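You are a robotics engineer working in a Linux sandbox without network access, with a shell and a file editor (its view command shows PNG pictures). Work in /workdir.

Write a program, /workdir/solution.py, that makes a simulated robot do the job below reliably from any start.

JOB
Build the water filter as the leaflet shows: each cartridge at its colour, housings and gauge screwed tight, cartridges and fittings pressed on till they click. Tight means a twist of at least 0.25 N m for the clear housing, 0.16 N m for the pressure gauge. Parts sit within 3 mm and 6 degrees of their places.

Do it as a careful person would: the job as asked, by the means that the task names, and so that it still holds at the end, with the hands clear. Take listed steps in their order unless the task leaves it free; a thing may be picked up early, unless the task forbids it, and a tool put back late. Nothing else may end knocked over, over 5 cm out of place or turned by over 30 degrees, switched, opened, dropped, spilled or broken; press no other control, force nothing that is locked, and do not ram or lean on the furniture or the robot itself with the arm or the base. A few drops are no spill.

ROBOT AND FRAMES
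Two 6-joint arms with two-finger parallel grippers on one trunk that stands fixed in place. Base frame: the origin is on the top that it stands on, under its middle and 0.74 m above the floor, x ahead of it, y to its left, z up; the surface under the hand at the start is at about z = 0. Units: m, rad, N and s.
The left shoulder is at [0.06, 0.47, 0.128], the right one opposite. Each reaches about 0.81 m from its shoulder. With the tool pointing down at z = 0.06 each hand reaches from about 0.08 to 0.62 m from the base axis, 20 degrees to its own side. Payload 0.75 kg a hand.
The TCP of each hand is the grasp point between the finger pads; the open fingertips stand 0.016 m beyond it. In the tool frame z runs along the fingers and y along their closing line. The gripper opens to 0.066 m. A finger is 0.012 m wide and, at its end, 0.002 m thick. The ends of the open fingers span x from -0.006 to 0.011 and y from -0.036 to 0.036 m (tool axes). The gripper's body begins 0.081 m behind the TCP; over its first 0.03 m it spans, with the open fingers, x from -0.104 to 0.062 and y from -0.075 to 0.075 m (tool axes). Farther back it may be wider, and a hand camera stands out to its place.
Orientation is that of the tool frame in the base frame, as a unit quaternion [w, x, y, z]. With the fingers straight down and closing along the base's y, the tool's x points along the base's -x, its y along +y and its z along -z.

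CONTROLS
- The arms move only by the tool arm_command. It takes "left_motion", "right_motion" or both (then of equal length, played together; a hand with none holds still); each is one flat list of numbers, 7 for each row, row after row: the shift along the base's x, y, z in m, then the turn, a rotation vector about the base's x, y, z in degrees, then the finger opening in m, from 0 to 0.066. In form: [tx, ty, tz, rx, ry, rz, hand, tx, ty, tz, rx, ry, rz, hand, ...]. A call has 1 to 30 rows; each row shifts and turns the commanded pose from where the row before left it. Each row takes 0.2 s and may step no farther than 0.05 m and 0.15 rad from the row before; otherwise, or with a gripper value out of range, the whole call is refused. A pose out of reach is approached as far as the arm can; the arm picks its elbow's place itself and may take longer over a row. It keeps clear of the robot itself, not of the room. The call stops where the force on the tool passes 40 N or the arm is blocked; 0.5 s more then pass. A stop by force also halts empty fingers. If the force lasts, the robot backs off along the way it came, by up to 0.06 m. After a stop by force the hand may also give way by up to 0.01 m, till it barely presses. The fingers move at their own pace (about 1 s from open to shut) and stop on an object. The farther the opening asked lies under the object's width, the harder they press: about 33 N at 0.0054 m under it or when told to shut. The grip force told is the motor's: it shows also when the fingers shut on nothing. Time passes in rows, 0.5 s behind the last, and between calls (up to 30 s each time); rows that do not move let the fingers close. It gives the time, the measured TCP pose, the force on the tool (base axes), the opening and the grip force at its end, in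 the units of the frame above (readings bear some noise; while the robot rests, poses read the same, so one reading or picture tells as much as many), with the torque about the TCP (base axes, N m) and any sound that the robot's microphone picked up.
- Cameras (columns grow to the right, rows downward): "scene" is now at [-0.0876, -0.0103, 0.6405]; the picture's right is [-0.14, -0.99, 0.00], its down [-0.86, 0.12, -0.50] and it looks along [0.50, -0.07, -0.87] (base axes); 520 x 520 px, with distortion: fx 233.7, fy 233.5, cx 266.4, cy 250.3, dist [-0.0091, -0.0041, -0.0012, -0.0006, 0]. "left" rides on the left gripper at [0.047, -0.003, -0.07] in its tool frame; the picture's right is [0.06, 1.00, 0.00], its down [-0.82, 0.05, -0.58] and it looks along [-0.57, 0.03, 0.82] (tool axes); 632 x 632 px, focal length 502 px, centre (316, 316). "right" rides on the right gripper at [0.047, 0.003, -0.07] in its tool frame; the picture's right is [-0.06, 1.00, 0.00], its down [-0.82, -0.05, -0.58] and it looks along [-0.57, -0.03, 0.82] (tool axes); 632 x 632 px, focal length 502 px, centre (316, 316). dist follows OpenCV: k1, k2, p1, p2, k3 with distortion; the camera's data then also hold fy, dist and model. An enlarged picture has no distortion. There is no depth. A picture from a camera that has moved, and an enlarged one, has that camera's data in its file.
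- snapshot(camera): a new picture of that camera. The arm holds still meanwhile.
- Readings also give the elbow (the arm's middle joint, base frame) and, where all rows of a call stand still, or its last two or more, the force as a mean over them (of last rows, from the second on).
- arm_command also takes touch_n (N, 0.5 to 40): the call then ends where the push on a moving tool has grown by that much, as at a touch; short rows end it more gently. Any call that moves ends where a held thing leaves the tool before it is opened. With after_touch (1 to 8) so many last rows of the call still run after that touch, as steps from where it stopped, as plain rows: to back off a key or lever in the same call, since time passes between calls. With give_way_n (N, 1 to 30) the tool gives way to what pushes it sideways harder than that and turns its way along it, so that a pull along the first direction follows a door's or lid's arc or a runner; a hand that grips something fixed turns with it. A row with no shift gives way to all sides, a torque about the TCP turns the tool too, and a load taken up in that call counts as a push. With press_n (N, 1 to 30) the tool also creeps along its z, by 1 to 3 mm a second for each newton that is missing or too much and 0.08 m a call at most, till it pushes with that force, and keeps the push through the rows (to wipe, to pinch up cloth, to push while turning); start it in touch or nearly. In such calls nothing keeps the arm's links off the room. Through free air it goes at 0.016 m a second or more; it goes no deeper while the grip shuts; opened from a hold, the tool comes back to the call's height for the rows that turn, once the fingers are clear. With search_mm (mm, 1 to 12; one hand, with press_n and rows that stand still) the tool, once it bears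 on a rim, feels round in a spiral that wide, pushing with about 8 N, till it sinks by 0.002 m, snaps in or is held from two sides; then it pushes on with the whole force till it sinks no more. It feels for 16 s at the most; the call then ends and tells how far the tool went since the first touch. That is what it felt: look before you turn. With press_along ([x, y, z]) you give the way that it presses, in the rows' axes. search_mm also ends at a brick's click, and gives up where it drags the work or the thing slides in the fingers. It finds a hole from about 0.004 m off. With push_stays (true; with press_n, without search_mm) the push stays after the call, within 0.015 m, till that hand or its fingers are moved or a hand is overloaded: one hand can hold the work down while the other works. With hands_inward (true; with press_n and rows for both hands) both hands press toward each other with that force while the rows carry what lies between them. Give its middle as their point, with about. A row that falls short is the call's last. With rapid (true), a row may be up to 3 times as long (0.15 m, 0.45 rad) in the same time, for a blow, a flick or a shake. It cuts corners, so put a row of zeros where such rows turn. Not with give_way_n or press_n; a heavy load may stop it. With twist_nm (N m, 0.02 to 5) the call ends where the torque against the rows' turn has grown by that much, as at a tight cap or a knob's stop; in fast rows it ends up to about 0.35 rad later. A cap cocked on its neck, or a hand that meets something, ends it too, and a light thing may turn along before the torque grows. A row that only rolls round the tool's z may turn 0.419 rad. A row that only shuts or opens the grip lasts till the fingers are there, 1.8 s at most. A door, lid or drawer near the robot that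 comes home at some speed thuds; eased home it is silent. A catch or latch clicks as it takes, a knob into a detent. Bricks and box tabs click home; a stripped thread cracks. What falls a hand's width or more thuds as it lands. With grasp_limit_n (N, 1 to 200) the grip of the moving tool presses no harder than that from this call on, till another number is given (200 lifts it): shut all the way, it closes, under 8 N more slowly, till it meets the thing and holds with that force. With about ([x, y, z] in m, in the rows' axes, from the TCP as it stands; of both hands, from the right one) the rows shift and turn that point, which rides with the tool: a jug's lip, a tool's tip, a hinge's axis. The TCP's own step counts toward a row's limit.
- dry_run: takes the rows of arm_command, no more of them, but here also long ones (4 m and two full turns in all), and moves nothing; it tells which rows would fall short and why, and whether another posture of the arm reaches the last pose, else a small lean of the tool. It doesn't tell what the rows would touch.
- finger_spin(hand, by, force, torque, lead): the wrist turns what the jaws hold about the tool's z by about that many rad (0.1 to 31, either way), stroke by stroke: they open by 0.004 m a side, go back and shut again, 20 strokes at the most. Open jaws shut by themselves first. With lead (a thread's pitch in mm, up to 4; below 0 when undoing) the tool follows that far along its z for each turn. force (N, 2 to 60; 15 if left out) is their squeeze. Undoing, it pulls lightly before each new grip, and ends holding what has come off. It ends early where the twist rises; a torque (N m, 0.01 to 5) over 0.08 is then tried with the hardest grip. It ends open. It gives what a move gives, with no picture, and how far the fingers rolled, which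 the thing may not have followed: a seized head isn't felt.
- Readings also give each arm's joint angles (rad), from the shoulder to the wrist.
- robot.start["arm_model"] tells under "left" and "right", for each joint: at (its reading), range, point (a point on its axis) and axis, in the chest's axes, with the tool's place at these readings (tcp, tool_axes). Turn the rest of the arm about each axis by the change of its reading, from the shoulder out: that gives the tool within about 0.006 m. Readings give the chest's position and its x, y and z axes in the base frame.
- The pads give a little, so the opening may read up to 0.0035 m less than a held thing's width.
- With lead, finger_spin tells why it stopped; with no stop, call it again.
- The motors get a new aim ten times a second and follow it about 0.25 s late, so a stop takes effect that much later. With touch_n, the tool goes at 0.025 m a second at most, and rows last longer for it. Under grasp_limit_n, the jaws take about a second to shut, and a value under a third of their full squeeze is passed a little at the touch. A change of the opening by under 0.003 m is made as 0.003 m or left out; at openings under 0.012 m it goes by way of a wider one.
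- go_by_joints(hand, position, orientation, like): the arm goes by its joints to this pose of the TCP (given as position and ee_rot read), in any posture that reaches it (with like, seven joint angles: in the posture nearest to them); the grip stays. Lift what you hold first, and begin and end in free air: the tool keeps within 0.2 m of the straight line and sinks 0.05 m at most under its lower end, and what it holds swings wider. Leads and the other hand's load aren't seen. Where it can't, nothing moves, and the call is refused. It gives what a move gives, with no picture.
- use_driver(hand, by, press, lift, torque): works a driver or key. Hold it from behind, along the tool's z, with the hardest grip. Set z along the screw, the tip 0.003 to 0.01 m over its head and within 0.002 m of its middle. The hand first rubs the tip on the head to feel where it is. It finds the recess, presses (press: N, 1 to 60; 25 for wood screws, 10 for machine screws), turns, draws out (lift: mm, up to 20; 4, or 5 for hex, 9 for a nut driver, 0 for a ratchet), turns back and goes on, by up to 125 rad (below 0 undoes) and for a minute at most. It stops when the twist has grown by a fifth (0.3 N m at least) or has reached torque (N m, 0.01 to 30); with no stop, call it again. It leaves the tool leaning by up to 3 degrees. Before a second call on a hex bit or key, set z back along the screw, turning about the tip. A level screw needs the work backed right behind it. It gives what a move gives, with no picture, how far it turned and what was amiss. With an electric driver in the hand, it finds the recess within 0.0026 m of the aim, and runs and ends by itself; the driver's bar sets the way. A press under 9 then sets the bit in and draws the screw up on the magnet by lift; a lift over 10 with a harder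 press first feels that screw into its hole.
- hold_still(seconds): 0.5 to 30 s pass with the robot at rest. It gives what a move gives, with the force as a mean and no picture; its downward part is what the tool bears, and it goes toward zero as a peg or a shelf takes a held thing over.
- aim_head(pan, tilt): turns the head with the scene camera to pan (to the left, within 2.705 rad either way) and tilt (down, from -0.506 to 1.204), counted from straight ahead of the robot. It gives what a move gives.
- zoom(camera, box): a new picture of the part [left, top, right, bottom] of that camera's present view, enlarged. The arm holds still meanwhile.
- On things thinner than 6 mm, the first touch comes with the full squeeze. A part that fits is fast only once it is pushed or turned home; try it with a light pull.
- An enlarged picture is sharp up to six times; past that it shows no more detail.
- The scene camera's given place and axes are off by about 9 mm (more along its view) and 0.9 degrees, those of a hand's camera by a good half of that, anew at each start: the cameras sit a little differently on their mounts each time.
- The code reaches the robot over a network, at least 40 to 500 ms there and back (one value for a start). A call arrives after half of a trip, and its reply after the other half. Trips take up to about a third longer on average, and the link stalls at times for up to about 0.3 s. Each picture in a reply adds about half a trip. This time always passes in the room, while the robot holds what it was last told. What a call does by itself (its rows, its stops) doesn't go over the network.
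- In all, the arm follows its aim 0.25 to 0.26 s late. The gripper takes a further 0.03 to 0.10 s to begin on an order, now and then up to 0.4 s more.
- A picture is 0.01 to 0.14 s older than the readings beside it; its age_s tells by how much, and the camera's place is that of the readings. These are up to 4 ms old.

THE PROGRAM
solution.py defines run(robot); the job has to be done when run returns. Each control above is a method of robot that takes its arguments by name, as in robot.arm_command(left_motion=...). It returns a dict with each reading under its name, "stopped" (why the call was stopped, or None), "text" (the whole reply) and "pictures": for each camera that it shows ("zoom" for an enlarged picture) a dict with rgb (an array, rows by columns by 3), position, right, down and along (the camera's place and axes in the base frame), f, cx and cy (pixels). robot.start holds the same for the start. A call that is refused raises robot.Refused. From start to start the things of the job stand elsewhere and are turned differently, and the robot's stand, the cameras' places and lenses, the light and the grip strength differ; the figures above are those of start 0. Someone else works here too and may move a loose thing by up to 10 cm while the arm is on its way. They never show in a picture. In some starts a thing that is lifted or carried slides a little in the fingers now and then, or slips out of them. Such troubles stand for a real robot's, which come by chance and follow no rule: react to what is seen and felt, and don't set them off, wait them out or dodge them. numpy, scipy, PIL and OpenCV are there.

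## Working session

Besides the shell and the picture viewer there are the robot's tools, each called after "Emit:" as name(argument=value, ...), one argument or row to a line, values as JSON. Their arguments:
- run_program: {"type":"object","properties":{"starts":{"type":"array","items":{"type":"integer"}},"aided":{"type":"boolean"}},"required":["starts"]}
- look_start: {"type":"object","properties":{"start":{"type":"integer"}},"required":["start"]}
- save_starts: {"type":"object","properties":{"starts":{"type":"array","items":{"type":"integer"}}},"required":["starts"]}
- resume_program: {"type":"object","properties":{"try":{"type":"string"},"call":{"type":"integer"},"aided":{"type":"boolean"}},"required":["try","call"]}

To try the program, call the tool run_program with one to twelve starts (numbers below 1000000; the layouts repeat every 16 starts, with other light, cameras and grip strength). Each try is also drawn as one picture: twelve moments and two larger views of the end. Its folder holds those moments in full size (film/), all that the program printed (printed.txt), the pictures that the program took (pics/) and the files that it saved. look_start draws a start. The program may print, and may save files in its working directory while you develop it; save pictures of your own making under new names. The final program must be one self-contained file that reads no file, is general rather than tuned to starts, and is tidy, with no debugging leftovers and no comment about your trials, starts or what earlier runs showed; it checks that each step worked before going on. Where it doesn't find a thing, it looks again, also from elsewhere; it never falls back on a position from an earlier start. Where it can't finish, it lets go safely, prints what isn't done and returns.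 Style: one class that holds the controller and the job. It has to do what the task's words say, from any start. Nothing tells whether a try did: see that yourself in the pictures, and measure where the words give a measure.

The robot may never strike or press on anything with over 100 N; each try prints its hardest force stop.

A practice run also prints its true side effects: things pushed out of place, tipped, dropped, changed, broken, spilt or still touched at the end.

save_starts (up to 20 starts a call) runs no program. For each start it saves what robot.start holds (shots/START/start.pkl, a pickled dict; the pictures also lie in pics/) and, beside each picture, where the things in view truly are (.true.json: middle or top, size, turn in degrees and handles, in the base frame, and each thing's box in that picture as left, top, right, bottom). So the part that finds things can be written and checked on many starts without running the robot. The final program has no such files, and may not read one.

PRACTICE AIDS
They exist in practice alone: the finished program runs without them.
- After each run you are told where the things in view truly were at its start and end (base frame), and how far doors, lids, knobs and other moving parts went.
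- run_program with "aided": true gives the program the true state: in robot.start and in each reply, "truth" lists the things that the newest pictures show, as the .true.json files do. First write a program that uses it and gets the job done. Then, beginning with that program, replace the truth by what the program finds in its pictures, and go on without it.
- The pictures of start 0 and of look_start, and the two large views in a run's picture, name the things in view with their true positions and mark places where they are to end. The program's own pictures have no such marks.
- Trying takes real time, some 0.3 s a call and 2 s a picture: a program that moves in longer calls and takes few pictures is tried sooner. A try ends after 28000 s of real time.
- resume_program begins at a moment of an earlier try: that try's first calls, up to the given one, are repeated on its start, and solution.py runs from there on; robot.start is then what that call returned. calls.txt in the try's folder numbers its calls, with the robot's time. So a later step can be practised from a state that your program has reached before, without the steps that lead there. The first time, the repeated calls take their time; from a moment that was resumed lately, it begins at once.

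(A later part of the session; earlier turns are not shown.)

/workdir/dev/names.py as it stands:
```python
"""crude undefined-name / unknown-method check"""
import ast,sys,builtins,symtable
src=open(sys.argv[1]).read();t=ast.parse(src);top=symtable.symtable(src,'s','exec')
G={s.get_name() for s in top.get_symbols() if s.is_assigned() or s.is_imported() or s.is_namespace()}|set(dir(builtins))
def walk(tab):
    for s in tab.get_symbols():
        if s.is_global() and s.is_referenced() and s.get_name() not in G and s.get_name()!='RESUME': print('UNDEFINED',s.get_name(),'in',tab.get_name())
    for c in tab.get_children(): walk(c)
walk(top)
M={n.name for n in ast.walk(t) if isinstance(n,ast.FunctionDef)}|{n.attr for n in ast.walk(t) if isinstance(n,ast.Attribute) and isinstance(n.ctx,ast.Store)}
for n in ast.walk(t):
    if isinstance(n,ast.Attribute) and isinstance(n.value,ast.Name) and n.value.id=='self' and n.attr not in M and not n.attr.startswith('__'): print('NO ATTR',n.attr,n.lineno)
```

```bash
cd /workdir && cat src/d_arm.py src/e_seeing.py
```

```text
# ---------------------------------------------------------------- the robot at work

class Setback(Exception):
    """A step did not go as planned."""


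class FilterBuilder:
    def __init__(self, robot):
        self.robot = robot
        self.reading = dict(robot.start)
        self.arms = [self.new_arm('left', -1), self.new_arm('right', 1)]
        self.scene_fix = np.eye(4)
        self.tiles = self.base = self.leaflet = None
        self.parts = []

    def new_arm(self, hand, side):
        """An arm's state: `told` is the arm as its readings have it, `errors` its calibration."""
        stand = pose([0.06, -0.47 * side, 0.128])
        arm = SimpleNamespace(hand=hand, side=side, stand=stand, told=SimpleNamespace(side=side, stand=stand),
                              errors=np.zeros((3, 6)), opening=WIDEST, load=None, hold=None, parked=False, wood=None)
        self.forget_aim(arm)
        return arm

    # ------------------------------------------------------------ moving

    def call(self, control, **arguments):
        try:
            reply = getattr(self.robot, control)(**arguments)
        except self.robot.Refused as refusal:
            raise Setback(f'{control} was refused: {refusal}') from refusal
        self.reading.update(reply)
        return reply

    def read(self, arm):
        return pose(self.reading[arm.hand + '_position'],
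                    Rotation.from_quat(np.roll(self.reading[arm.hand + '_ee_rot'], -1)).as_matrix())

    def joints(self, arm):
        return inverse(arm.told, self.read(arm)) + arm.errors[0]

    def tool(self, arm):
        return forward(arm, self.joints(arm))

    def width(self, arm):
        return self.reading[arm.hand + '_grip_width']

    def forget_aim(self, arm):
        arm.aim, arm.bias = self.read(arm), np.zeros(6)

    def send(self, arm, rows, **options):
        """Plays rows; a stop, a short row or a press leaves the robot's aim where the hand is."""
        arm.parked = False
        for i in range(0, len(rows), 30):
            reply = self.call('arm_command', **{arm.hand + '_motion': np.ravel(rows[i:i + 30]).tolist()}, **options)
            reply['stopped'] = reply['stopped'] or ('out of reach' if 'out of reach' in reply['text'] else None)
            if reply['stopped'] or 'press_n' in options:
                self.forget_aim(arm)
                break
        return reply

    def wait(self, arm, rows=1, **options):
        return self.send(arm, [[0] * 6 + [arm.opening]] * rows, **options)

    def fingers(self, arm, opening):
        arm.opening = opening
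        self.wait(arm)

    def press(self, arm, force, **options):
        """Presses straight down; tells whether something clicked."""
        heard = self.wait(arm, 5, press_n=force, press_along=[0, 0, -1], **options)['text'].partition('heard:')[2]
        self.wait(arm, 5, press_n=1, press_along=[0, 0, -1])
        return any(sound in heard.partition('\n')[0] for sound in ('snap', 'click'))

    def lag(self, arm):
        return inverse(arm.told, arm.aim) - inverse(arm.told, self.read(arm))

    def move(self, arm, *goals, step=0.04):
        """Moves through the goals, leading each joint by its sag and by its friction play."""
        path = joint_path(arm, self.joints(arm), goals, step)
        lag, aims = self.lag(arm), [arm.aim]
        for q, way in zip(path[1:], np.diff(path, axis=0)):
            lag = lag + (arm.bias + np.sign(way) * PLAY - lag) * ramp(abs(way), 0, rad(0.06)) ** 2
            aims.append(forward(arm.told, q - arm.errors[0] + lag))
        arm.aim = aims[-1]
        stopped = self.send(arm, [[*row, arm.opening] for row in rows_through(np.array(aims), step)])['stopped']
        if stopped and 'left the tool' in stopped and not arm.load:
            return self.move(arm, *goals, step=step)
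        if stopped:
            raise Setback(f'the {arm.hand} arm stopped: {stopped}')
        lag = self.lag(arm)
        arm.bias = np.clip(arm.bias, lag - PLAY, lag + PLAY)
        if step <= 0.008:
            sliding = (self.joints(arm) - path[0]) * np.sign(way) > rad(0.15)
            arm.bias[sliding] = (lag - np.sign(way) * PLAY)[sliding]

    def settle(self, arm, goal, aside=0.001, upright=0.0012, tries=10):
        """Brings the load's foot, or else the fingertips, to where the goal has them; gives the error that is left.
        Small errors are trimmed by the elbow and the wrist alone, which have the least play."""
        point, errors = origin(arm.hold) if arm.load else FINGERTIPS, []
        while True:
            q = self.joints(arm)
            points = place(forward(arm, q + 1e-4 * np.eye(7, 6)), point)[:, 0]
            errors.append(error := points[6] - place(goal, point)[0])
            leeway = max(len(errors) / 4, 1)
            stuck = len(errors) > 2 and norm(error) > 0.0025 and norm(error - errors[-3]) < 0.001
            if (norm(error[:2]) < leeway * aside and abs(error[2]) < leeway * upright or len(errors) > tries
                    or stuck or self.reading[arm.hand + '_ft_force'][2] > 7 and error[2] > upright):
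                return error
            if norm(error) > 0.008 or lean(inv(goal) @ self.tool(arm)) > rad(2.5):
                self.move(arm, goal, step=0.004)
            else:
                slopes = (points[2:5] - points[6]).T / 1e-4
                first = int(abs(error[2]) < 0.7 * upright)
                q[2 + first:5] -= 0.9 * np.linalg.solve(slopes[:3 - first, first:], error[:3 - first])
                self.move(arm, forward(arm, q), step=0.003)

    # ------------------------------------------------------------ seeing with the hands

    @staticmethod
    def camera_pose(arm, view, errors):
        """Where a hand's camera truly was, given the errors of the joints, its mount and the arm's stand."""
        true = SimpleNamespace(side=arm.side, stand=nudged(arm.told.stand, errors[2]))
        return forward(true, view.joints + errors[0]) @ nudged(view.mount, errors[1])

    def look(self, arm):
        """A view from the hand at rest, with the fingers masked out."""
        self.wait(arm, 2)
        view = make_view(self.call('snapshot', camera=arm.hand)['pictures'][arm.hand], arm.wood)
        arm.wood = view.wood
        view.joints, view.mount = inverse(arm.told, self.read(arm)), inv(self.read(arm)) @ view.T
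        view.T = self.camera_pose(arm, view, arm.errors)
        fingers = np.zeros_like(view.open)
        for side in (-1, 1):
            points = finger_points(self.width(arm), side, 9)
            cover(fingers, project(view, place(self.tool(arm), points[points[:, 2] > -0.045])))
        view.open = 1 - cv2.dilate(fingers, np.ones((15, 15), 'u1'))
        return view

    def look_at(self, arm, target, yaw, tilt, height):
        """A view of the target with the TCP at this height, or None where the hand cannot safely go."""
        T = tool_pose(target, bearing(arm, target) + rad(yaw), rad(tilt))
        eye, along = place(T, np.array([0.047, 0, -0.07]))[0], T[:3, :3] @ [-0.57, 0, 0.82]
        T = shifted(T, target - eye - along * (2 * target[2] - eye[2] - height) / along[2])
        if reaches(arm, T) and norm(T[:2, 3]) > 0.17 and self.clearance(arm, T, hand_points(WIDEST)) > 0.028:
            arm.opening = WIDEST
            self.travel(arm, T)
            return self.look(arm)
        return None

    def register(self, view, shift, tilt):
        """Where the base shows in a view whose camera is only roughly placed, and how well it does."""
        T, _ = search(view, BASE, self.base, [2.5 * shift, 2.5 * shift, 0, 0, 0, 2 * tilt])
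        T = refine(view, BASE, T, [shift] * 3 + [tilt] * 3, widths=(14, 10, 6, 4, 2))
        return T, edge_score(view, edges_of(view, BASE, T), T, 1)

    def adjust(self, arm, views):
        """Fits an arm's errors so that all its views show the base at one place; gives each view's misfit."""
        spreads = np.array([[0.02, 0.01, 0.01, 0.04, 0.04, 0.04], [0.005] * 3 + [0.008] * 3,
                            [0.02, 0.02, 0.005, 0.005, 0.005, 0.03]])
        stack = SimpleNamespace(joints=np.array([v.joints for v in views]), mount=views[0].mount)

        def misfits(errors):
            return [misfit(view, view.matches, self.base, camera)
                    for view, camera in zip(views, self.camera_pose(arm, stack, errors))]

        x = (arm.errors / spreads).ravel()
        for scale in (20, 0.7):
            x = least_squares(lambda x: np.concatenate([x, *misfits(x.reshape(3, 6) * spreads)]),
                              x, loss='soft_l1', f_scale=scale, max_nfev=15).x
        arm.errors = x.reshape(3, 6) * spreads
        arm.stand = nudged(arm.told.stand, arm.errors[2])
        for view in views:
            view.T = self.camera_pose(arm, view, arm.errors)
        return np.array([np.median(abs(m)) for m in misfits(arm.errors)])

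    def calibrate(self, arm):
        """Views the base from several sides to learn where the arm's tool and camera truly are."""
        views = []
        for offset, yaw, tilt, height in [(0, 0, 0, 0.26), (0.15, -120, 0, 0.22), (0.05, -65, 0, 0.22), (0.05, -40, 20, 0.21),
                                          (0, 0, 25, 0.21), (0.1, 10, -22, 0.22), (0.05, 45, 15, 0.22),
                                          (0.07, 80, 0, 0.22), (0.15, 120, 0, 0.22)]:
            view = self.look_at(arm, origin(self.base) + [0, -offset * arm.side, 0.04], yaw, tilt, height)
            if view is None:
                continue
            T, quality = self.register(view, 0.02, 0.05)
            if quality > 0.35:
                view.matches = match(view, BASE, T, 2)
                views.append(view)
                if len(views) == 1:
                    self.adjust(arm, views)
        while len(views) >= 3:
            self.adjust(arm, views)
            for view in views:
                view.matches = match(view, BASE, self.base, 2)
            self.adjust(arm, views)
            qualities = [edge_score(view, edges_of(view, BASE, self.base), self.base, 1) for view in views]
            if min(qualities) > 0.35:
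                return
            views.pop(int(np.argmin(qualities)))
        raise Setback(f'the {arm.hand} camera does not see the base well enough')

    def assembly(self):
        """A model of the base with the parts that are finished on it."""
        done = [part for part in self.parts if part.done]
        whole = model(np.vstack([BASE.shape, *(moved(inv(self.base) @ part.T, part.model.shape) for part in done)]),
                      [], sum((part.model.rims for part in done), BASE.rims), BASE.lines)
        return whole, self.shapes(*done)

    def base_in(self, view, span=0.015):
        """The base as this view has it, which takes up what the calibration leaves; follows it if it has moved."""
        whole, others = self.assembly()
        T = self.base
        if any(arm.load and arm.load.kind == 'ring' for arm in self.arms):
            view.open = view.open * cv2.erode((view.tints['red'] < 0.3).astype('u1'), np.ones((5, 5), 'u1'))
        for spans in ([0.004, 0.004, 0, 0, 0, 0], [span, span, 0, 0, 0, 3 * span]):
            T, _ = search(view, whole, T, spans, others=others)
            T = refine(view, whole, T, [0.002, 0.002, 0.001, 0.002, 0.002, 0.005], others=others, widths=(8, 5, 3, 2))
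            if edge_score(view, edges_of(view, whole, T, others), T, 1) > 0.3:
                self.move_base(T)
                return T
        raise Setback('the base is not where it was')

    def move_base(self, T):
        T, sockets = spun(pose(origin(T) * [1, 1, 0]), heading(T[:3, 0])), BASE.shape[:9, :3]
        if norm(place(T, sockets) - place(self.base, sockets), axis=1).max() > 0.004:
            for part in self.parts:
                if part.seat:
                    part.T = T @ inv(self.base) @ part.T
            self.base = T

    # ------------------------------------------------------------ seeing from the head

    def scene_view(self, box):
        view = make_view(self.call('zoom', camera='scene', box=[float(edge) for edge in box])['pictures']['zoom'])
        view.T = self.scene_fix @ view.T
        return view

    def find_base(self):
        """Finds the base, which from then on fixes the frame, and the leaflet."""
        for pan, tilt in [(0, 1.05), (0.15, 0.95), (-0.15, 1.15)]:
            self.call('aim_head', pan=pan, tilt=tilt)
            wide = make_view(self.call('snapshot', camera='scene')['pictures']['scene'])
            self.base = self.search_base(wide)
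            middle = project(wide, origin(self.base) + 0.04 * Z)[0]
            view = self.scene_view([*middle - 0.29 * wide.f, *middle + 0.29 * wide.f])
            seen, quality = self.register(view, 0.008, 0.016)
            if quality > 0.4:
                break
        else:
            raise Setback('the base is not in sight')
        self.base = spun(pose(origin(seen) * [1, 1, 0]), heading(seen[:3, 0]))
        self.scene_fix = self.base @ inv(seen)
        wide.T = self.scene_fix @ wide.T
        corners = project(wide, np.array([[0.2, 0.57, 0], [0.2, -0.57, 0], [0.7, 0, 0.13], [-0.02, 0, 0]]))
        (left, _), (right, _), (_, top), (_, bottom) = corners.clip(0, len(wide.open))
        self.tiles = [[x, top, x + bottom - top, bottom] for x in (left, right - bottom + top)]
        view = self.scene_view(self.tiles[0])
        poses = nudged(self.base, grid(np.arange(0.1, 0.3, 0.003), np.arange(-0.05, 0.25, 0.003), *[[0]] * 4))
        self.leaflet = poses[colour_score(view, LEAFLET, poses).argmax()]

    @staticmethod
    def search_base(view):
        poses = nudged(np.eye(4), grid(np.arange(0.1, 0.6, 0.01), np.arange(-0.3, 0.3, 0.01), [0], [0], [0],
                                       rad(np.arange(-30, 31, 6))))
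        return search(view, BASE, poses[colour_score(view, BASE, poses).argmax()], [0.02, 0.02, 0, 0, 0, 0.08])[0]

    def missing(self):
        return [kind for kind in PARTS
                if sum(p.kind == kind for p in self.parts) < sum(step.kind == kind for step in STEPS)]

    def still_there(self, part, views):
        """Whether a view shows the part at its place, or none could show it."""
        others = self.shapes(part)
        shares = [pick(view, view.open, project(view, place(part.T, edges_of(view, part.model, part.T, others)[0])))[1].sum()
                  / len(edges_of(view, part.model, part.T)[0]) for view in views]
        view = views[int(np.argmax(shares))]
        return max(shares) < 0.4 or search(view, part.model, part.T, [0.01, 0.01, 0, 0, 0, 0], others=others)[1] > 0.25

    def detect(self, views):
        """Adds the missing parts that these views show."""
        bodies = [place(self.base, grid([-0.07, 0.07], [-0.19, 0.19], [0, 0.033])), *map(skin, moved(self.base, BASE.shape))]
        spots = grid(np.arange(-0.03, 0.7, 0.005), np.arange(-0.56, 0.56, 0.005), [0]).reshape(146, -1, 3)
        for view in views:
            explain(view, bodies, ('white', 'grey'))
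            explain(view, map(skin, np.vstack([MAST[:2], self.shapes()])))
        for kind in self.missing():
            model = PARTS[kind]
            places = spots + REST_HEIGHT * Z * (kind == 'ring')
            places[self.gaps(spots + 0.02 * Z) < 0.008] = np.nan
            found = [item for view in views for item in spot(view, model, places, 5, self.shapes())]
            for T, quality in sorted(found, key=lambda item: -item[1]):
                if quality > 0.3 and kind in self.missing() and all(norm((T - p.T)[:2, 3]) > 0.025 for p in self.parts):
                    self.parts.append(SimpleNamespace(kind=kind, model=model, T=T, seat=None, fast=False, done=False))
                    for view in views:
                        explain(view, map(skin, moved(T, model.shape)))

    def look_over(self, target):
        """A view of a place on the top from whichever hand gets there."""
        for arm, (yaw, tilt) in itertools.product(sorted(self.arms, key=lambda arm: arm.side * target[1]),
                                                  [(0, -15), (0, 5), (60, -15), (-60, -15)]):
            if not arm.parked or all(other.parked for other in self.arms):
                view = self.look_at(arm, target, yaw, tilt, 0.24)
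                if view:
                    return view
        return None

    def survey(self):
        """Brings the places of the loose parts up to date; what the head does not see well, the hands look for."""
        self.park_all()
        views = [self.scene_view(box) for box in self.tiles]
        self.parts = [part for part in self.parts if part.seat or self.still_there(part, views)]
        known = len(self.parts)
        self.detect(views)
        for part in self.parts[known:]:
            view = None if part.model.round else self.look_over(origin(part.T) + part.model.skin.mean(0) * Z)
            if view:
                self.parts = self.others(part)
                self.detect([view])
                self.park_all()
        eye = origin(views[0].T) * [1, 1, 0]
        hidden = [origin(p.T) + 0.15 * (origin(p.T) - eye) for p in self.parts if p.model.skin[:, 2].max() > 0.05]
        for target in hidden + list(grid([0.12, 0.3, 0.48], [-0.38, -0.14, 0.14, 0.38], [0])):
            view = self.missing() and self.look_over(target)
            if view:
                self.detect([view])
                self.park_all()

    # ------------------------------------------------------------ seeing a part from close by

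    def around(self, part):
        return np.vstack([self.shapes(part), moved(self.base, BASE.shape)])

    def locate(self, view, part):
        """Finds a standing part near its known place."""
        others, spin = self.around(part), 0 if part.model.round else 1
        T, quality = search(view, part.model, part.T, [0.014, 0.014, 0, 0, 0, 0.25 * spin], others=others)
        if quality < 0.2:
            self.parts = self.others(part)
            raise Setback(f'the {part.kind} is not where it was')
        part.T = refine(view, part.model, T, [0.003, 0.003, 0.001, 0, 0, 0.05 * spin], others=others)

    def check_hold(self, arm, view):
        """Finds how the load lies in the fingers now."""
        self.check_grip(arm)
        part, tool = arm.load, self.tool(arm)
        T, spin = tool @ arm.hold, 0 if part.model.round else 1
        ahead = np.cross(tool[:3, 1], T[:3, 2])
        frame = pose(place(tool, np.array([PAD, 0, 0.01]))[0], np.c_[ahead, np.cross(T[:3, 2], ahead), T[:3, 2]])
        ring = part.kind == 'ring'
        T, quality = search(view, part.model, T, [0.004, 0.001, 0.004 if ring else 0.01, 0, 0.1, 0.6 * spin], frame)
        T = refine(view, part.model, T, [0.002, 0.001, 0.003, 0.03 if ring else 0.005, 0.04, 0.05 * spin], frame, widths=(6, 4, 2))
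        if quality < 0.15:
            raise Setback(f'the {part.kind} does not lie in the fingers as it should')
        arm.hold, part.T = inv(tool) @ T, T

    def inspect(self, arm, part):
        """Looks at a part on its seat; gives its pose in the seat's frame."""
        view = self.look(arm)
        home, spin = self.base_in(view) @ part.seat.T, 0 if part.model.round else 1
        if part.kind == 'ring':
            way, tilt, offset, height = grid(YAWS, rad([0, 8, 16, 22, 28, 34]), [0, 0.003, 0.006, 0.01], np.arange(0, 0.023, 0.003)).T
            low = np.c_[np.cos(way), np.sin(way), 0 * way]
            poses = nudged(home, np.c_[low * offset[:, None] + np.outer(height, Z), np.cross(Z, low) * tilt[:, None]])
            poses = poses[(height > 0.028 * np.sin(tilt) - 0.002) & (offset < 0.001 + 0.02 * tilt)]
            others, edges = self.around(part), edges_of(view, part.model, home)
            rough = edge_score(view, edges, poses, 4) + colour_score(view, part.model, poses)
            fits = [refine(view, part.model, T, [0.002, 0.002, 0.003, 0.1, 0.1, 0], others=others, widths=(10, 6, 3, 2))
                    for T in poses[np.argsort(-rough)[:24:4]]]
            fits = [refine(view, part.model, home, [0.0004] * 3 + [0.005] * 3, others=others, widths=(6, 3, 2))] + [
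                T for T in fits if place(inv(home) @ T, circle(0.028))[:, 2].min() > -0.003]
            qualities = [score(view, part.model, T[None], others=others)[0] + 0.12 * (T is fits[0]) for T in fits]
            T, quality = fits[int(np.argmax(qualities))], max(qualities)
        else:
            others = self.around(part)
            T, quality = search(view, part.model, shifted(home, 0.005 * Z), [0.001, 0.001, 0.009, 0, 0, 0.4 * spin], others=others)
            T = refine(view, part.model, T, [0.0002, 0.0002, 0.005, 0.003, 0.003, 0.05 * spin], others=others)
        if quality < 0.15:
            self.parts = self.others(part)
            raise Setback(f'the {part.kind} is not on its seat')
        part.T = self.base @ part.seat.T @ inv(home) @ T
        return inv(home) @ T
```

```bash
cd /workdir && cat src/f_planning.py
```

```text
    # ------------------------------------------------------------ planning

    def shapes(self, *skipped):
        return np.vstack([np.zeros((0, 9))] + [moved(part.T, part.model.shape) for part in self.others(*skipped)])

    def others(self, *skipped):
        return [part for part in self.parts if not any(part is other for other in skipped)]

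    def gaps(self, points, *skipped):
        """Each point's distance from the room and its things, up to 0.03 m; the top and the plate may be come close to."""
        flat = points.reshape(-1, 3)
        x, y, z = place(inv(self.leaflet), flat).T
        board = np.max([0.8 * (LEAFLET_SLOPE * z - x), -y - 0.03, y - LEAFLET_WIDTH], 0)
        gap = np.min([z + 0.013, SILL - x, board, gap_to_box(flat, shifted(self.base, -0.013 * Z), PLATE)], 0).clip(None, 0.03)
        for shape in [MAST, *(moved(arm.stand, TURRET) for arm in self.arms), *np.split(moved(self.base, BASE.shape), [3, 6, 9]),
                      *(moved(part.T, part.model.shape) for part in self.others(*skipped))]:
            ends, margin = shape[:, :6].reshape(-1, 3), shape[:, 6:8].max() + 0.03
            near = np.flatnonzero(z < ends[:, 2].max() + 0.035)
            near = near[((flat[near] > ends.min(0) - margin) & (flat[near] < ends.max(0) + margin)).all(1)]
            gap[near] = np.minimum(gap[near], gap_to_shape(flat[near], shape))
        return gap.reshape(points.shape[:-1])

    def clearance(self, arm, poses, points, *skipped):
        """For each tool pose, how near these points of the tool and the arm's links come to anything."""
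        elbow = elbow_of(arm, inverse(arm, poses))
        links = np.concatenate([np.linspace((origin(arm.stand) + elbow) / 2, elbow, 2, axis=-2),
                                np.linspace(elbow, wrist_of(poses), 6, axis=-2)], -2)
        links = [links + 0.035 * way for way in (-Z, X, -X, Y, -Y)]
        return self.gaps(np.concatenate([place(poses, points), *links], -2), *skipped).min(-1)

    def travel(self, arm, goal):
        """Goes to the goal by the shortest of several ways that keeps the arm and its load clear."""
        start, q = self.tool(arm), self.joints(arm)
        points = hand_points(max(arm.opening, self.width(arm)))
        if arm.load:
            points = np.vstack([points, place(arm.hold, arm.load.model.skin), place(arm.hold, circle(0.012))])

        def rising(T, height):
            return [drawn_in(arm, shifted(T, rise * Z)) for rise in np.linspace(0, height - T[2, 3], 4)[1:] if rise > 0.002]

        def route(height, detour):
            up, down = rising(start, height), [*rising(goal, height)[::-1], goal]
            middle = forward(arm, (inverse(arm, [start, *up][-1]) + inverse(arm, down[0])) / 2)
            legs = [up, [drawn_in(arm, shifted(middle, detour)), down[0]], down[1:]]
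            poses = forward(arm, joint_path(arm, q, sum(legs, []), 0.018))
            steps = np.diff(origin(poses), axis=0)
            gap = self.clearance(arm, poses, points, arm.load)
            risk = ((0.03 - np.minimum(gap[1:], gap[:-1])) / 0.008) ** 2 @ norm(steps[:, :2], axis=1)
            barred = gap.min() < min(gap[0], gap[-1], 0.008) - 0.002 or not reaches(arm, poses[len(poses) // 2])
            return norm(steps, axis=1).sum() + risk + 10 * barred, legs

        heights = np.arange(min(start[2, 3], goal[2, 3]), 0.37, 0.03)
        cost, legs = min((route(height, 0 * Z) for height in heights), key=lambda item: item[0])
        if cost > 10:
            cost, legs = min((route(height, detour) for height in heights[::2] for detour in circle(0.09, 0.03)),
                             key=lambda item: item[0])
        if cost > 10 or not reaches(arm, goal):
            raise Setback(f'the {arm.hand} arm has no clear way')
        for leg in filter(None, legs):
            self.move(arm, *leg)

    def park_all(self):
        for arm in self.arms:
            if not arm.parked:
                self.travel(arm, self.parking(arm))
                arm.parked = True

    @staticmethod
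    def parking(arm):
        return tool_pose([0.24, -0.5 * arm.side, 0.27], 0)

    def burdens(self, arm, part, grasps, opening, standoffs, lift):
        """What each tool pose at a part costs, with its way in and out and a lift; infinite where it is barred."""
        way = np.array([backed(grasps, share * standoffs[:, None]) for share in (0, 0.5, 1)])
        able = reaches(arm, way[::2]).all(0) & reaches(arm, shifted(grasps, lift * Z))
        way = way[:, able]
        gap = self.clearance(arm, way, hand_points(opening), part).min(0)
        costs = np.full(able.shape, np.inf)
        costs[able] = np.where(gap > 0.002, (ramp(gap, 0.016, 0) * 3.2) ** 2 + 0.4 * ramp(stretch(arm, way[0]), 0.57, 0.6)
                               + 0.06 * inverse(arm, way[0])[:, 5] ** 2, np.inf)
        return costs

    def grasp_costs(self, arm, part, T, lift=0.015):
        """The cost of every grasp of a part that stands at T, by grip and yaw."""
        return self.burdens(arm, part, T @ part.model.grasps, part.model.opening, part.model.standoffs, lift)

    @staticmethod
    def pairings(model, taking, giving):
        """Costs by grip, yaw of the grasp, and the part's turn from taking to giving."""
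        return np.stack([model.costs + taking + np.roll(giving, -k, 1) for k in range(len(YAWS))], -1)

    def free_spots(self, part):
        """Places on the top in front of or beside the base with room all round."""
        spots = grid(np.arange(0.14, self.base[0, 3] + 0.07, 0.04), np.arange(-0.36, 0.37, 0.04), [0])
        room = self.gaps(spots[:, None] + np.vstack([circle(r, 0.018, 12) for r in (0.01, 0.04)]), part).min(1)
        return spots[(room > 0.015) & (gap_to_box(spots, self.base, PLATE) > 0.06)]

    def plan(self, seat):
        """The best next carry toward filling the seat: straight to it, or to a spot where the part can be taken anew."""
        parts = [part for part in self.parts if part.kind == seat.kind and not part.seat]
        if not parts:
            raise Setback(f'no loose {seat.kind} is in sight')
        model, T, plans = parts[0].model, self.base @ seat.T, []
        dropped = seat.entry + 0.008 if seat.kind == 'ring' else 0
        steep = np.where(abs(model.tilts) > model.steepest, np.inf, 0)[:, None]
        giving = [self.grasp_costs(arm, parts[0], shifted(T, dropped * Z), seat.entry + HOVER - dropped) + steep
                  for arm in self.arms]
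        takers = [(part, arm, self.grasp_costs(arm, part, part.T)) for part in parts for arm in self.arms]

        def offer(part, arm, costs, target, seat):
            grip, yaw, spin = np.unravel_index(costs.argmin(), costs.shape)
            plans.append(SimpleNamespace(cost=costs.min(), part=part, arm=arm, seat=seat, target=spun(target, YAWS[spin]),
                                         grasp=model.grasps[grip, yaw], standoff=model.standoffs[grip]))

        keyed = 0 if model.round else np.where(YAWS == 0, 0, np.inf)
        for part, arm, taking in takers:
            offer(part, arm, self.pairings(model, taking, giving[arm.side > 0]) + keyed, T, seat)
        if min(plan.cost for plan in plans) > RELAY_COST + 1 and seat.kind != 'ring':
            takers = sorted(takers, key=lambda item: self.pairings(model, item[2], np.zeros_like(item[2])).min())[:2]
            for spot in sorted(self.free_spots(parts[0]), key=lambda spot: norm(spot - origin(T)))[:30]:
                there = [self.grasp_costs(arm, takers[0][0], pose(spot)) for arm in self.arms]
                onward = np.min([self.pairings(model, b, a).min((0, 1)) for a, b in zip(there, giving)], 0)
                for part, arm, taking in takers:
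                    costs = self.pairings(model, taking, there[arm.side > 0]) + (onward.min() if model.round else onward)
                    offer(part, arm, costs + RELAY_COST, pose(spot), None)
        best = min(plans, key=lambda plan: plan.cost)
        if np.isinf(best.cost):
            raise Setback(f'no grasp brings the {seat.kind} to its place')
        return best

    def plan_turning(self, part):
        """The arm, the upright grasp and the pose to come from for screwing a part that stands on its thread."""
        options = []
        for arm, tips, tilt in itertools.product(self.arms, THREADS[part.kind].tips, rad([0, 2, 4, 6])):
            yaw = bearing(arm, origin(part.T))
            grasp = backed(tool_pose(origin(part.T) + (tips + 0.008) * Z, yaw, tilt), TIP - 0.008)
            standoff = part.model.skin[:, 2].max() - tips + 0.024
            starts = backed(tool_pose(origin(grasp), yaw, rad(np.arange(0, 41, 8))), standoff)
            sweep = self.gaps(place(spun(grasp, YAWS), hand_points(part.model.width + 0.008)), part).min()
            if reaches(arm, grasp) and reaches(arm, starts).any() and sweep > 0:
                cost = np.degrees(tilt) - 10 * tips + 3 * ramp(sweep, 0.008, 0) + stretch(arm, grasp)
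                options.append((cost, arm, inv(part.T) @ grasp, inv(part.T) @ starts[reaches(arm, starts).argmax()]))
        if not options:
            raise Setback(f'no hand can turn the {part.kind}')
        return min(options, key=lambda option: option[0])[1:]

    def plan_push(self, part, point, opening, yaw_costs=0):
        """The arm and the tool pose that put the fingertips on this point from above."""
        tilts = TILTS[:7, None]
        poses = backed(tool_pose(point, YAWS, tilts), TIP) @ pose(-PAD * X)
        costs = np.array([self.burdens(arm, part, shifted(poses, 0.02 * Z), opening, np.full(len(tilts), 0.04), 0)
                          + (tilts / 0.2) ** 2 + yaw_costs for arm in self.arms])
        if np.isinf(costs.min()):
            raise Setback(f'no hand can push the {part.kind} home')
        side, tilt, yaw = np.unravel_index(costs.argmin(), costs.shape)
        return self.arms[side], poses[tilt, yaw]
```

```bash
cd /workdir && cat src/g_job.py; cat dev/harness.py; cat dev/mk.sh dev/ts.sh
```

```text
    # ------------------------------------------------------------ handling

    def close_in(self, arm, start, goal):
        """Goes from start to goal in ever slower stages; gives the error that is left."""
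        way = forward(arm, joint_path(arm, inverse(arm, start), [goal], 0.001))
        self.move(arm, way[len(way) // 8], way[-min(17, len(way) // 2)])
        self.move(arm, way[-5], step=0.006)
        return self.settle(arm, goal, aside=0.0015)

    def approach(self, arm, part, grasp, start):
        """Brings the open fingers round a part by sight; grasp and start are tool poses in the part's frame."""
        arm.opening = part.model.opening
        for _ in range(3):
            self.travel(arm, drawn_in(arm, part.T @ start))
            before = origin(part.T)
            self.locate(self.look(arm), part)
            if norm(origin(part.T) - before) < 0.008:
                break
        if norm(self.close_in(arm, drawn_in(arm, part.T @ start), part.T @ grasp)) > 0.005:
            self.move(arm, drawn_in(arm, part.T @ start))
            raise Setback(f'the fingers did not get round the {part.kind}')

    def holds(self, arm):
        return -0.005 < self.width(arm) - arm.load.model.width < 0.004 and self.width(arm) > 0.003

    def check_grip(self, arm):
        if not self.holds(arm):
            raise Setback(f'the {arm.load.kind} is not in the fingers')

    def take(self, arm, part, grasp, standoff):
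        self.approach(arm, part, grasp, backed(grasp, standoff))
        self.fingers(arm, 0)
        arm.load, arm.hold = part, inv(self.tool(arm)) @ part.T
        arm.hold[1, 3] += inv(grasp)[1, 3] - arm.hold[1, 3]
        self.check_grip(arm)
        self.withdraw(arm, self.tool(arm), 0)

    def carry(self, arm, target, height):
        """Brings the load to this height over the target and looks at it there; gives the view."""
        for _ in range(3):
            self.travel(arm, drawn_in(arm, shifted(target, height * Z) @ inv(arm.hold)))
            view, expected = self.look(arm), place(self.tool(arm) @ arm.hold, arm.load.model.skin)
            self.check_hold(arm, view)
            if norm(place(arm.load.T, arm.load.model.skin) - expected, axis=1).max() < 0.007:
                break
        return view

    def lower(self, arm, target, height, **tolerances):
        """Lowers the load till its foot is at this height over the target; gives the error that is left."""
        goal = shifted(target, height * Z) @ inv(arm.hold)
        if self.tool(arm)[2, 3] > goal[2, 3] + 0.007:
            self.move(arm, shifted(goal, 0.004 * Z), step=0.006)
        return self.settle(arm, goal, **tolerances)

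    def withdraw(self, arm, start, distance):
        """Lifts the load, or draws the empty hand back along its fingers, slowly till it has come free."""
        way = Z if arm.load else -start[:3, 2]
        for _ in range(4):
            self.move(arm, drawn_in(arm, shifted(start, 0.015 * way)), step=0.006)
            if (origin(self.tool(arm)) - origin(start)) @ way > 0.009:
                break
        if distance:
            self.move(arm, drawn_in(arm, shifted(start, distance * way)))

    def release(self, arm, standoff):
        part, grasp = arm.load, self.tool(arm)
        part.T, arm.load = grasp @ arm.hold, None
        self.fingers(arm, part.model.opening)
        self.withdraw(arm, grasp, standoff)

    def put_down(self, arm, target, standoff):
        part = arm.load
        self.carry(arm, target, HOVER)
        self.lower(arm, target, 0.001, aside=0.004)
        self.release(arm, standoff)
        part.T = shifted(target, (part.T - target)[:3, 3] * [1, 1, 0])

    # ------------------------------------------------------------ mounting

    def mount(self, arm, seat, target, standoff):
        """Sets the load on its seat and lets go of it."""
        part, on_base = arm.load, inv(self.base) @ target
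        for _ in range(3):
            view = self.carry(arm, self.base @ on_base, seat.entry + HOVER + 0.022 * (seat.kind == 'ring'))
            if self.insert(arm, seat, self.base_in(view) @ on_base):
                part.seat = seat
                self.release(arm, standoff)
                self.judge(arm, part)
                return
            self.withdraw(arm, self.tool(arm), 0)
        raise Setback(f'the {seat.kind} does not go onto its seat')

    def insert(self, arm, seat, target):
        """Lowers the load onto its guide and presses it home unless it has a thread; tells whether it went on."""
        self.lower(arm, target, seat.entry + 0.003, aside=0.0008)
        self.check_grip(arm)
        if seat.kind == 'ring':
            self.lower(arm, target, seat.entry - 0.001, tries=1)
            return True
        if seat.kind == 'housing':
            if self.lower(arm, target, seat.entry - 0.012, aside=0.003, upright=0.004, tries=2)[2] > 0.006:
                self.press(arm, 6, search_mm=6)
            self.lower(arm, target, 0.018, upright=0.002)
        arm.load.fast = self.press(arm, 8 if seat.kind in THREADS else 22, search_mm=4)
        if not arm.load.fast:
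            self.check_hold(arm, self.look(arm))
        return arm.load.fast or (inv(target) @ arm.load.T)[2, 3] < min(seat.entry, 0.014) - 0.0025

    def judge(self, arm, part):
        """Looks at a part on its seat and notes whether it is finished."""
        T = self.inspect(arm, part)
        if part.kind == 'ring':
            part.done = T[2, 3] < 0.002 and lean(T) < rad(4)
        else:
            part.done = part.fast and T[2, 3] < 0.004
        if part.done:
            part.T = spun(self.base @ part.seat.T, heading(T[:3, 0]))

    def stroke_ring(self, part):
        """Strokes a ring that hangs askew on its socket outward and down by its high side."""
        axis, opening = part.T[:3, 2], 0.048
        arm, goal = self.plan_push(part, origin(self.base @ part.seat.T) + 0.007 * Z, opening,
                                   12 * np.cos(YAWS - heading(axis)) ** 2)
        out = goal[:3, 1] * -np.sign(goal[:3, 1] @ axis)
        touch = origin(part.T) + 0.0245 * (out - out @ axis * axis) + 0.006 * axis
        first = shifted(goal, touch + 0.003 * Z - place(goal, FINGERTIPS)[0] - (opening / 2 + 0.001) * out)
        self.reach_down(arm, first, opening)
        rim = shifted(goal, min(0.018, first[2, 3] - goal[2, 3] - 0.007) * Z + 0.001 * out)
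        self.move(arm, shifted(first, -0.004 * Z), rim, step=0.003)
        self.settle(arm, goal, aside=0.002, upright=0.002, tries=3)
        self.withdraw(arm, goal, 0.06)
        self.judge(arm, part)

    def push_home(self, part):
        """Pushes a part down its seat with the fingertips."""
        arm, goal = self.plan_push(part, origin(part.T) + (part.model.skin[:, 2].max() + 0.002) * Z, 0.004)
        self.reach_down(arm, goal, 0.004)
        part.fast |= self.press(arm, 24)
        self.withdraw(arm, goal, 0.05)
        self.fingers(arm, part.model.opening)
        self.judge(arm, part)

    def reach_down(self, arm, goal, opening):
        start, arm.opening = drawn_in(arm, backed(goal, 0.04)), opening
        self.travel(arm, start)
        self.close_in(arm, start, goal)

    def screw(self, part):
        """Turns a part down its thread till the twist asked for is reached."""
        thread = THREADS[part.kind]
        arm, grasp, start = self.plan_turning(part)
        self.approach(arm, part, grasp, start)
        for _ in range(3):
            reply = self.call('finger_spin', hand=arm.hand, by=22, force=30, torque=thread.torque, lead=thread.lead)
            self.forget_aim(arm)
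            part.fast = 'torque asked for' in (reply['stopped'] or '')
            if reply['stopped']:
                break
        self.move(arm, part.T @ grasp)
        self.move(arm, drawn_in(arm, part.T @ start))
        self.judge(arm, part)

    # ------------------------------------------------------------ the job

    def advance(self, seat):
        """Does the next thing that the seat needs."""
        part = next((part for part in self.parts if part.seat is seat), None)
        if part:
            self.park_all()
            (self.screw if part.kind in THREADS else self.stroke_ring if part.kind == 'ring' else self.push_home)(part)
            return
        self.survey()
        plan = self.plan(seat)
        self.take(plan.arm, plan.part, plan.grasp, plan.standoff)
        if plan.seat:
            self.mount(plan.arm, seat, plan.target, plan.standoff)
        else:
            self.put_down(plan.arm, plan.target, plan.standoff)

    def filled(self, seat):
        return any(part.seat is seat and part.done for part in self.parts)

    def free_hands(self):
        """Sets down whatever a hand still holds."""
        for arm in self.arms:
            if arm.load and self.holds(arm):
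                spots = spun(pose(self.free_spots(arm.load))[:, None], YAWS)
                costs = self.burdens(arm, arm.load, spots @ inv(arm.hold), arm.load.model.opening, np.full(len(spots), 0.06), HOVER)
                target = spots[np.unravel_index(costs.argmin(), costs.shape)]
                self.travel(arm, shifted(target, HOVER * Z) @ inv(arm.hold))
                self.lower(arm, target, 0.001, aside=0.004)
                self.release(arm, 0.06)
            elif arm.load:
                part = arm.load
                self.release(arm, 0.05)
                self.parts = self.others(part)

    def fill(self, seat):
        for _ in range(8):
            if self.filled(seat):
                return True
            try:
                self.free_hands()
                self.advance(seat)
            except Setback as setback:
                print(f'{seat.kind}: {setback}')
        return self.filled(seat)

    def prepare(self):
        for arm in self.arms:
            self.move(arm, shifted(self.tool(arm), max(0.26 - self.tool(arm)[2, 3], 0) * Z), self.parking(arm))
            arm.parked = True
        self.find_base()
        self.detect([self.scene_view(box) for box in self.tiles])
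        for arm in self.arms:
            self.calibrate(arm)
            self.park_all()
        self.parts = []

    def build(self):
        self.prepare()
        for seat in STEPS:
            if not self.fill(seat):
                print('not done:', seat.kind)
                break
        self.free_hands()
        self.park_all()


def run(robot):
    FilterBuilder(robot).build()


import pickle, time, traceback, os, copy
np.set_printoptions(precision=4, suppress=True, linewidth=150)
class Recorder:
    def __init__(s, robot): s._r = robot; s.log = []; s.start = robot.start; s.Refused = robot.Refused; s.log.append(('start', {}, s.pack(robot.start))); s.truth = robot.start.get('truth')
    def pack(s, r):
        d = dict(r); d['pictures'] = {c: dict(p, rgb=cv2.imencode('.png', p['rgb'])[1]) for c, p in r.get('pictures', {}).items()}; return d
    def __getattr__(s, name):
        def f(**kw):
            try: r = getattr(s._r, name)(**kw)
            except s.Refused as e: s.log.append((name, kw, str(e))); raise
            s.log.append((name, kw, s.pack(r)))
            if r.get('pictures'): s.truth = r.get('truth')
            h = [l for l in r['text'].split('\n') if l.startswith(('heard', 'stopped', 'fingers rolled')) or 'first touch' in l or 'out of reach' in l]
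            if h: LOG('   ', name[:4], '|'.join(x.replace('stopped in row', 'row').replace('tool went since the first touch', 'went')[:95] for x in h))
            return r
        return f
_TR = open('trace.txt', 'w'); _S = SimpleNamespace(rec=None, states={}, off=0)
def LOG(*a): print(len(_S.rec.log) - 1 + _S.off, *a, file=_TR, flush=True)
_NAME = {'gauge': 'pressure gauge', 'knob': 'blue knob', 'wheel': 'yellow month wheel', 'elbow': 'inlet elbow', 'ring': 'red seal ring', 'housing': 'clear housing', 'spout': 'swan neck spout'}
def mm(v): return '[' + ' '.join('%.1f' % (1000 * x) for x in v) + ']'
def terr(b, part, T=None):
    T = part.T if T is None else T
    B = pose([min((.265, .315, .365), key=lambda x: abs(x - _S.B0[0, 3])), min((0, -.05), key=lambda y: abs(y - _S.B0[1, 3])), 0]); T = B @ inv(_S.B0) @ T
    c = place(T, np.array([{'elbow': .0075, 'spout': .0255}.get(part.kind, 0), 0, part.model.skin[:, 2].max() / 2 + .0003 * (part.kind == 'ring')]))[0]
    L = [t for t in _S.rec.truth or [] if t['name'] == _NAME.get(part.kind, part.kind)]
    if not L: return f'at{mm(c)} lean{np.degrees(lean(T)):.0f}'
    t = min(L, key=lambda t: norm(c - t['centre']))
    return f"err{mm(c - t['centre'])} lean{np.degrees(lean(T)):.0f}/{t.get('tilt')}" + ('' if part.model.round else f" dyaw{(np.degrees(heading(T[:3, 0])) - t['yaw'] + (180 if part.kind == 'spout' else 0)) % 360 - 180:.1f}")
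def traced(name, fmt):
    f = getattr(FilterBuilder, name)
    def g(self, *a, **k):
        _S.q = []; r = f(self, *a, **k)
        try: LOG(' ', name, fmt(self, r, *a, **k), *['q%.2f' % q for q in _S.q[-1:]])
        except Exception as e: LOG(name, 'fmt failed', repr(e))
        return r
    setattr(FilterBuilder, name, g)
def _q(f):
    def g(*a, **k): r = f(*a, **k); _S.q.append(r[1]); return r
    return g
_S.q = []; search = _q(search)
traced('locate', lambda b, r, v, p: terr(b, p))
traced('check_hold', lambda b, r, a, v: terr(b, a.load) + f' w{b.width(a):.4f}')
traced('base_in', lambda b, r, v: mm(origin(r) - origin(_S.B0)))
traced('find_base', lambda b, r: setattr(_S, 'B0', b.base) or '')
traced('inspect', lambda b, r, a, p: f'rel{mm(origin(r))} ' + terr(b, p) + ('' if p.model.round else f' yaw{np.degrees(heading(r[:3, 0])):.1f}'))
traced('settle', lambda b, r, *a, **k: mm(r))
traced('plan', lambda b, p, s: f"{p.arm.hand} {s.kind} at {p.part.T[:2, 3].round(3)} tilt{np.degrees(np.pi - lean(p.grasp)):.0f} c{p.cost:.1f} {'seat' if p.seat else 'relay'}")
traced('calibrate', lambda b, r, a: f'{a.hand} {np.degrees(a.errors[0]).round(1)} {mm(a.errors[1, :3])} {mm(a.errors[2, :3])}')
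traced('survey', lambda b, r: f'missing {b.missing()}')
_adv = FilterBuilder.advance
def _advance(self, seat):
    d = {k: v for k, v in self.__dict__.items() if k not in ('robot', 'reading', 'parts')}
    d['parts'] = [dict(vars(p), model=None, seat=None if p.seat is None else [s is p.seat for s in STEPS].index(True)) for p in self.parts]
    d['B0'] = _S.B0
    _S.states[len(_S.rec.log) - 1 + _S.off] = pickle.dumps(d)
    LOG('==', seat.kind, 't%.0f cpu%.0f' % (self.reading['t'], time.process_time()))
    try: _adv(self, seat)
    except Setback as e: LOG('SETBACK', e); raise
FilterBuilder.advance = _advance
if 'RESUME' in globals():
    def _prepare(self):
        d = pickle.loads(pickle.load(open(f'/workdir/runs/{RESUME[0]}/states.pkl', 'rb'))[RESUME[1]]); _S.off = RESUME[1]
        d['parts'] = [SimpleNamespace(**dict(p, model=PARTS[p['kind']], seat=None if p['seat'] is None else STEPS[p['seat']])) for p in d['parts']]
        self.__dict__.update(d); _S.B0 = d['B0']
    FilterBuilder.prepare = _prepare
_run = run
def run(robot):
    _S.rec = rec = Recorder(robot); t = time.process_time()
    try: _run(rec)
    except Exception: print(traceback.format_exc()[-700:])
    finally: pickle.dump(rec.log, open('log.pkl', 'wb')); pickle.dump(_S.states, open('states.pkl', 'wb')); print('cpu %.0f' % (time.process_time() - t))
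#!/bin/bash
# mk.sh [extra python lines] [experiment file] -> dev solution with harness
cd /workdir; (cat src/*.py; echo; echo "$1"; cat dev/harness.py; [ -n "$2" ] && cat "$2") > solution.py; mkdir -p /tmp/chk; cd /tmp/chk; python /workdir/solution.py && python /workdir/dev/names.py /workdir/solution.py && wc -l /workdir/solution.py
#!/bin/bash
# compact trace: ts.sh run [from] [to]
awk -v a=${2:-0} -v b=${3:-99999} '$1>=a && $1<=b' runs/$1/trace.txt | sed -E 's/^[0-9]+ +(settle|base_in|locate|check_hold|inspect|arm_|fing|survey|plan)/\1/; s/\|row 5[^|]*//; s/the (left|right) went: /went/; s/check_hold/hold/; s/settle /s/; s/base_in /B/; s/locate /loc /; s/survey missing \[\].*//; s/lean/L/; s/arm_ //; s/fing fingers //; s/stopped: the twist at the wrist rose to the torque asked for/TIGHT/; s/heard: //; s/ cpu[0-9]+//; s/ err/ /; s/ seat$//' | tr '\n' ' ' | sed -E 's/([0-9]+ == )/\n\1/g; s/  +/ /g'; echo
```

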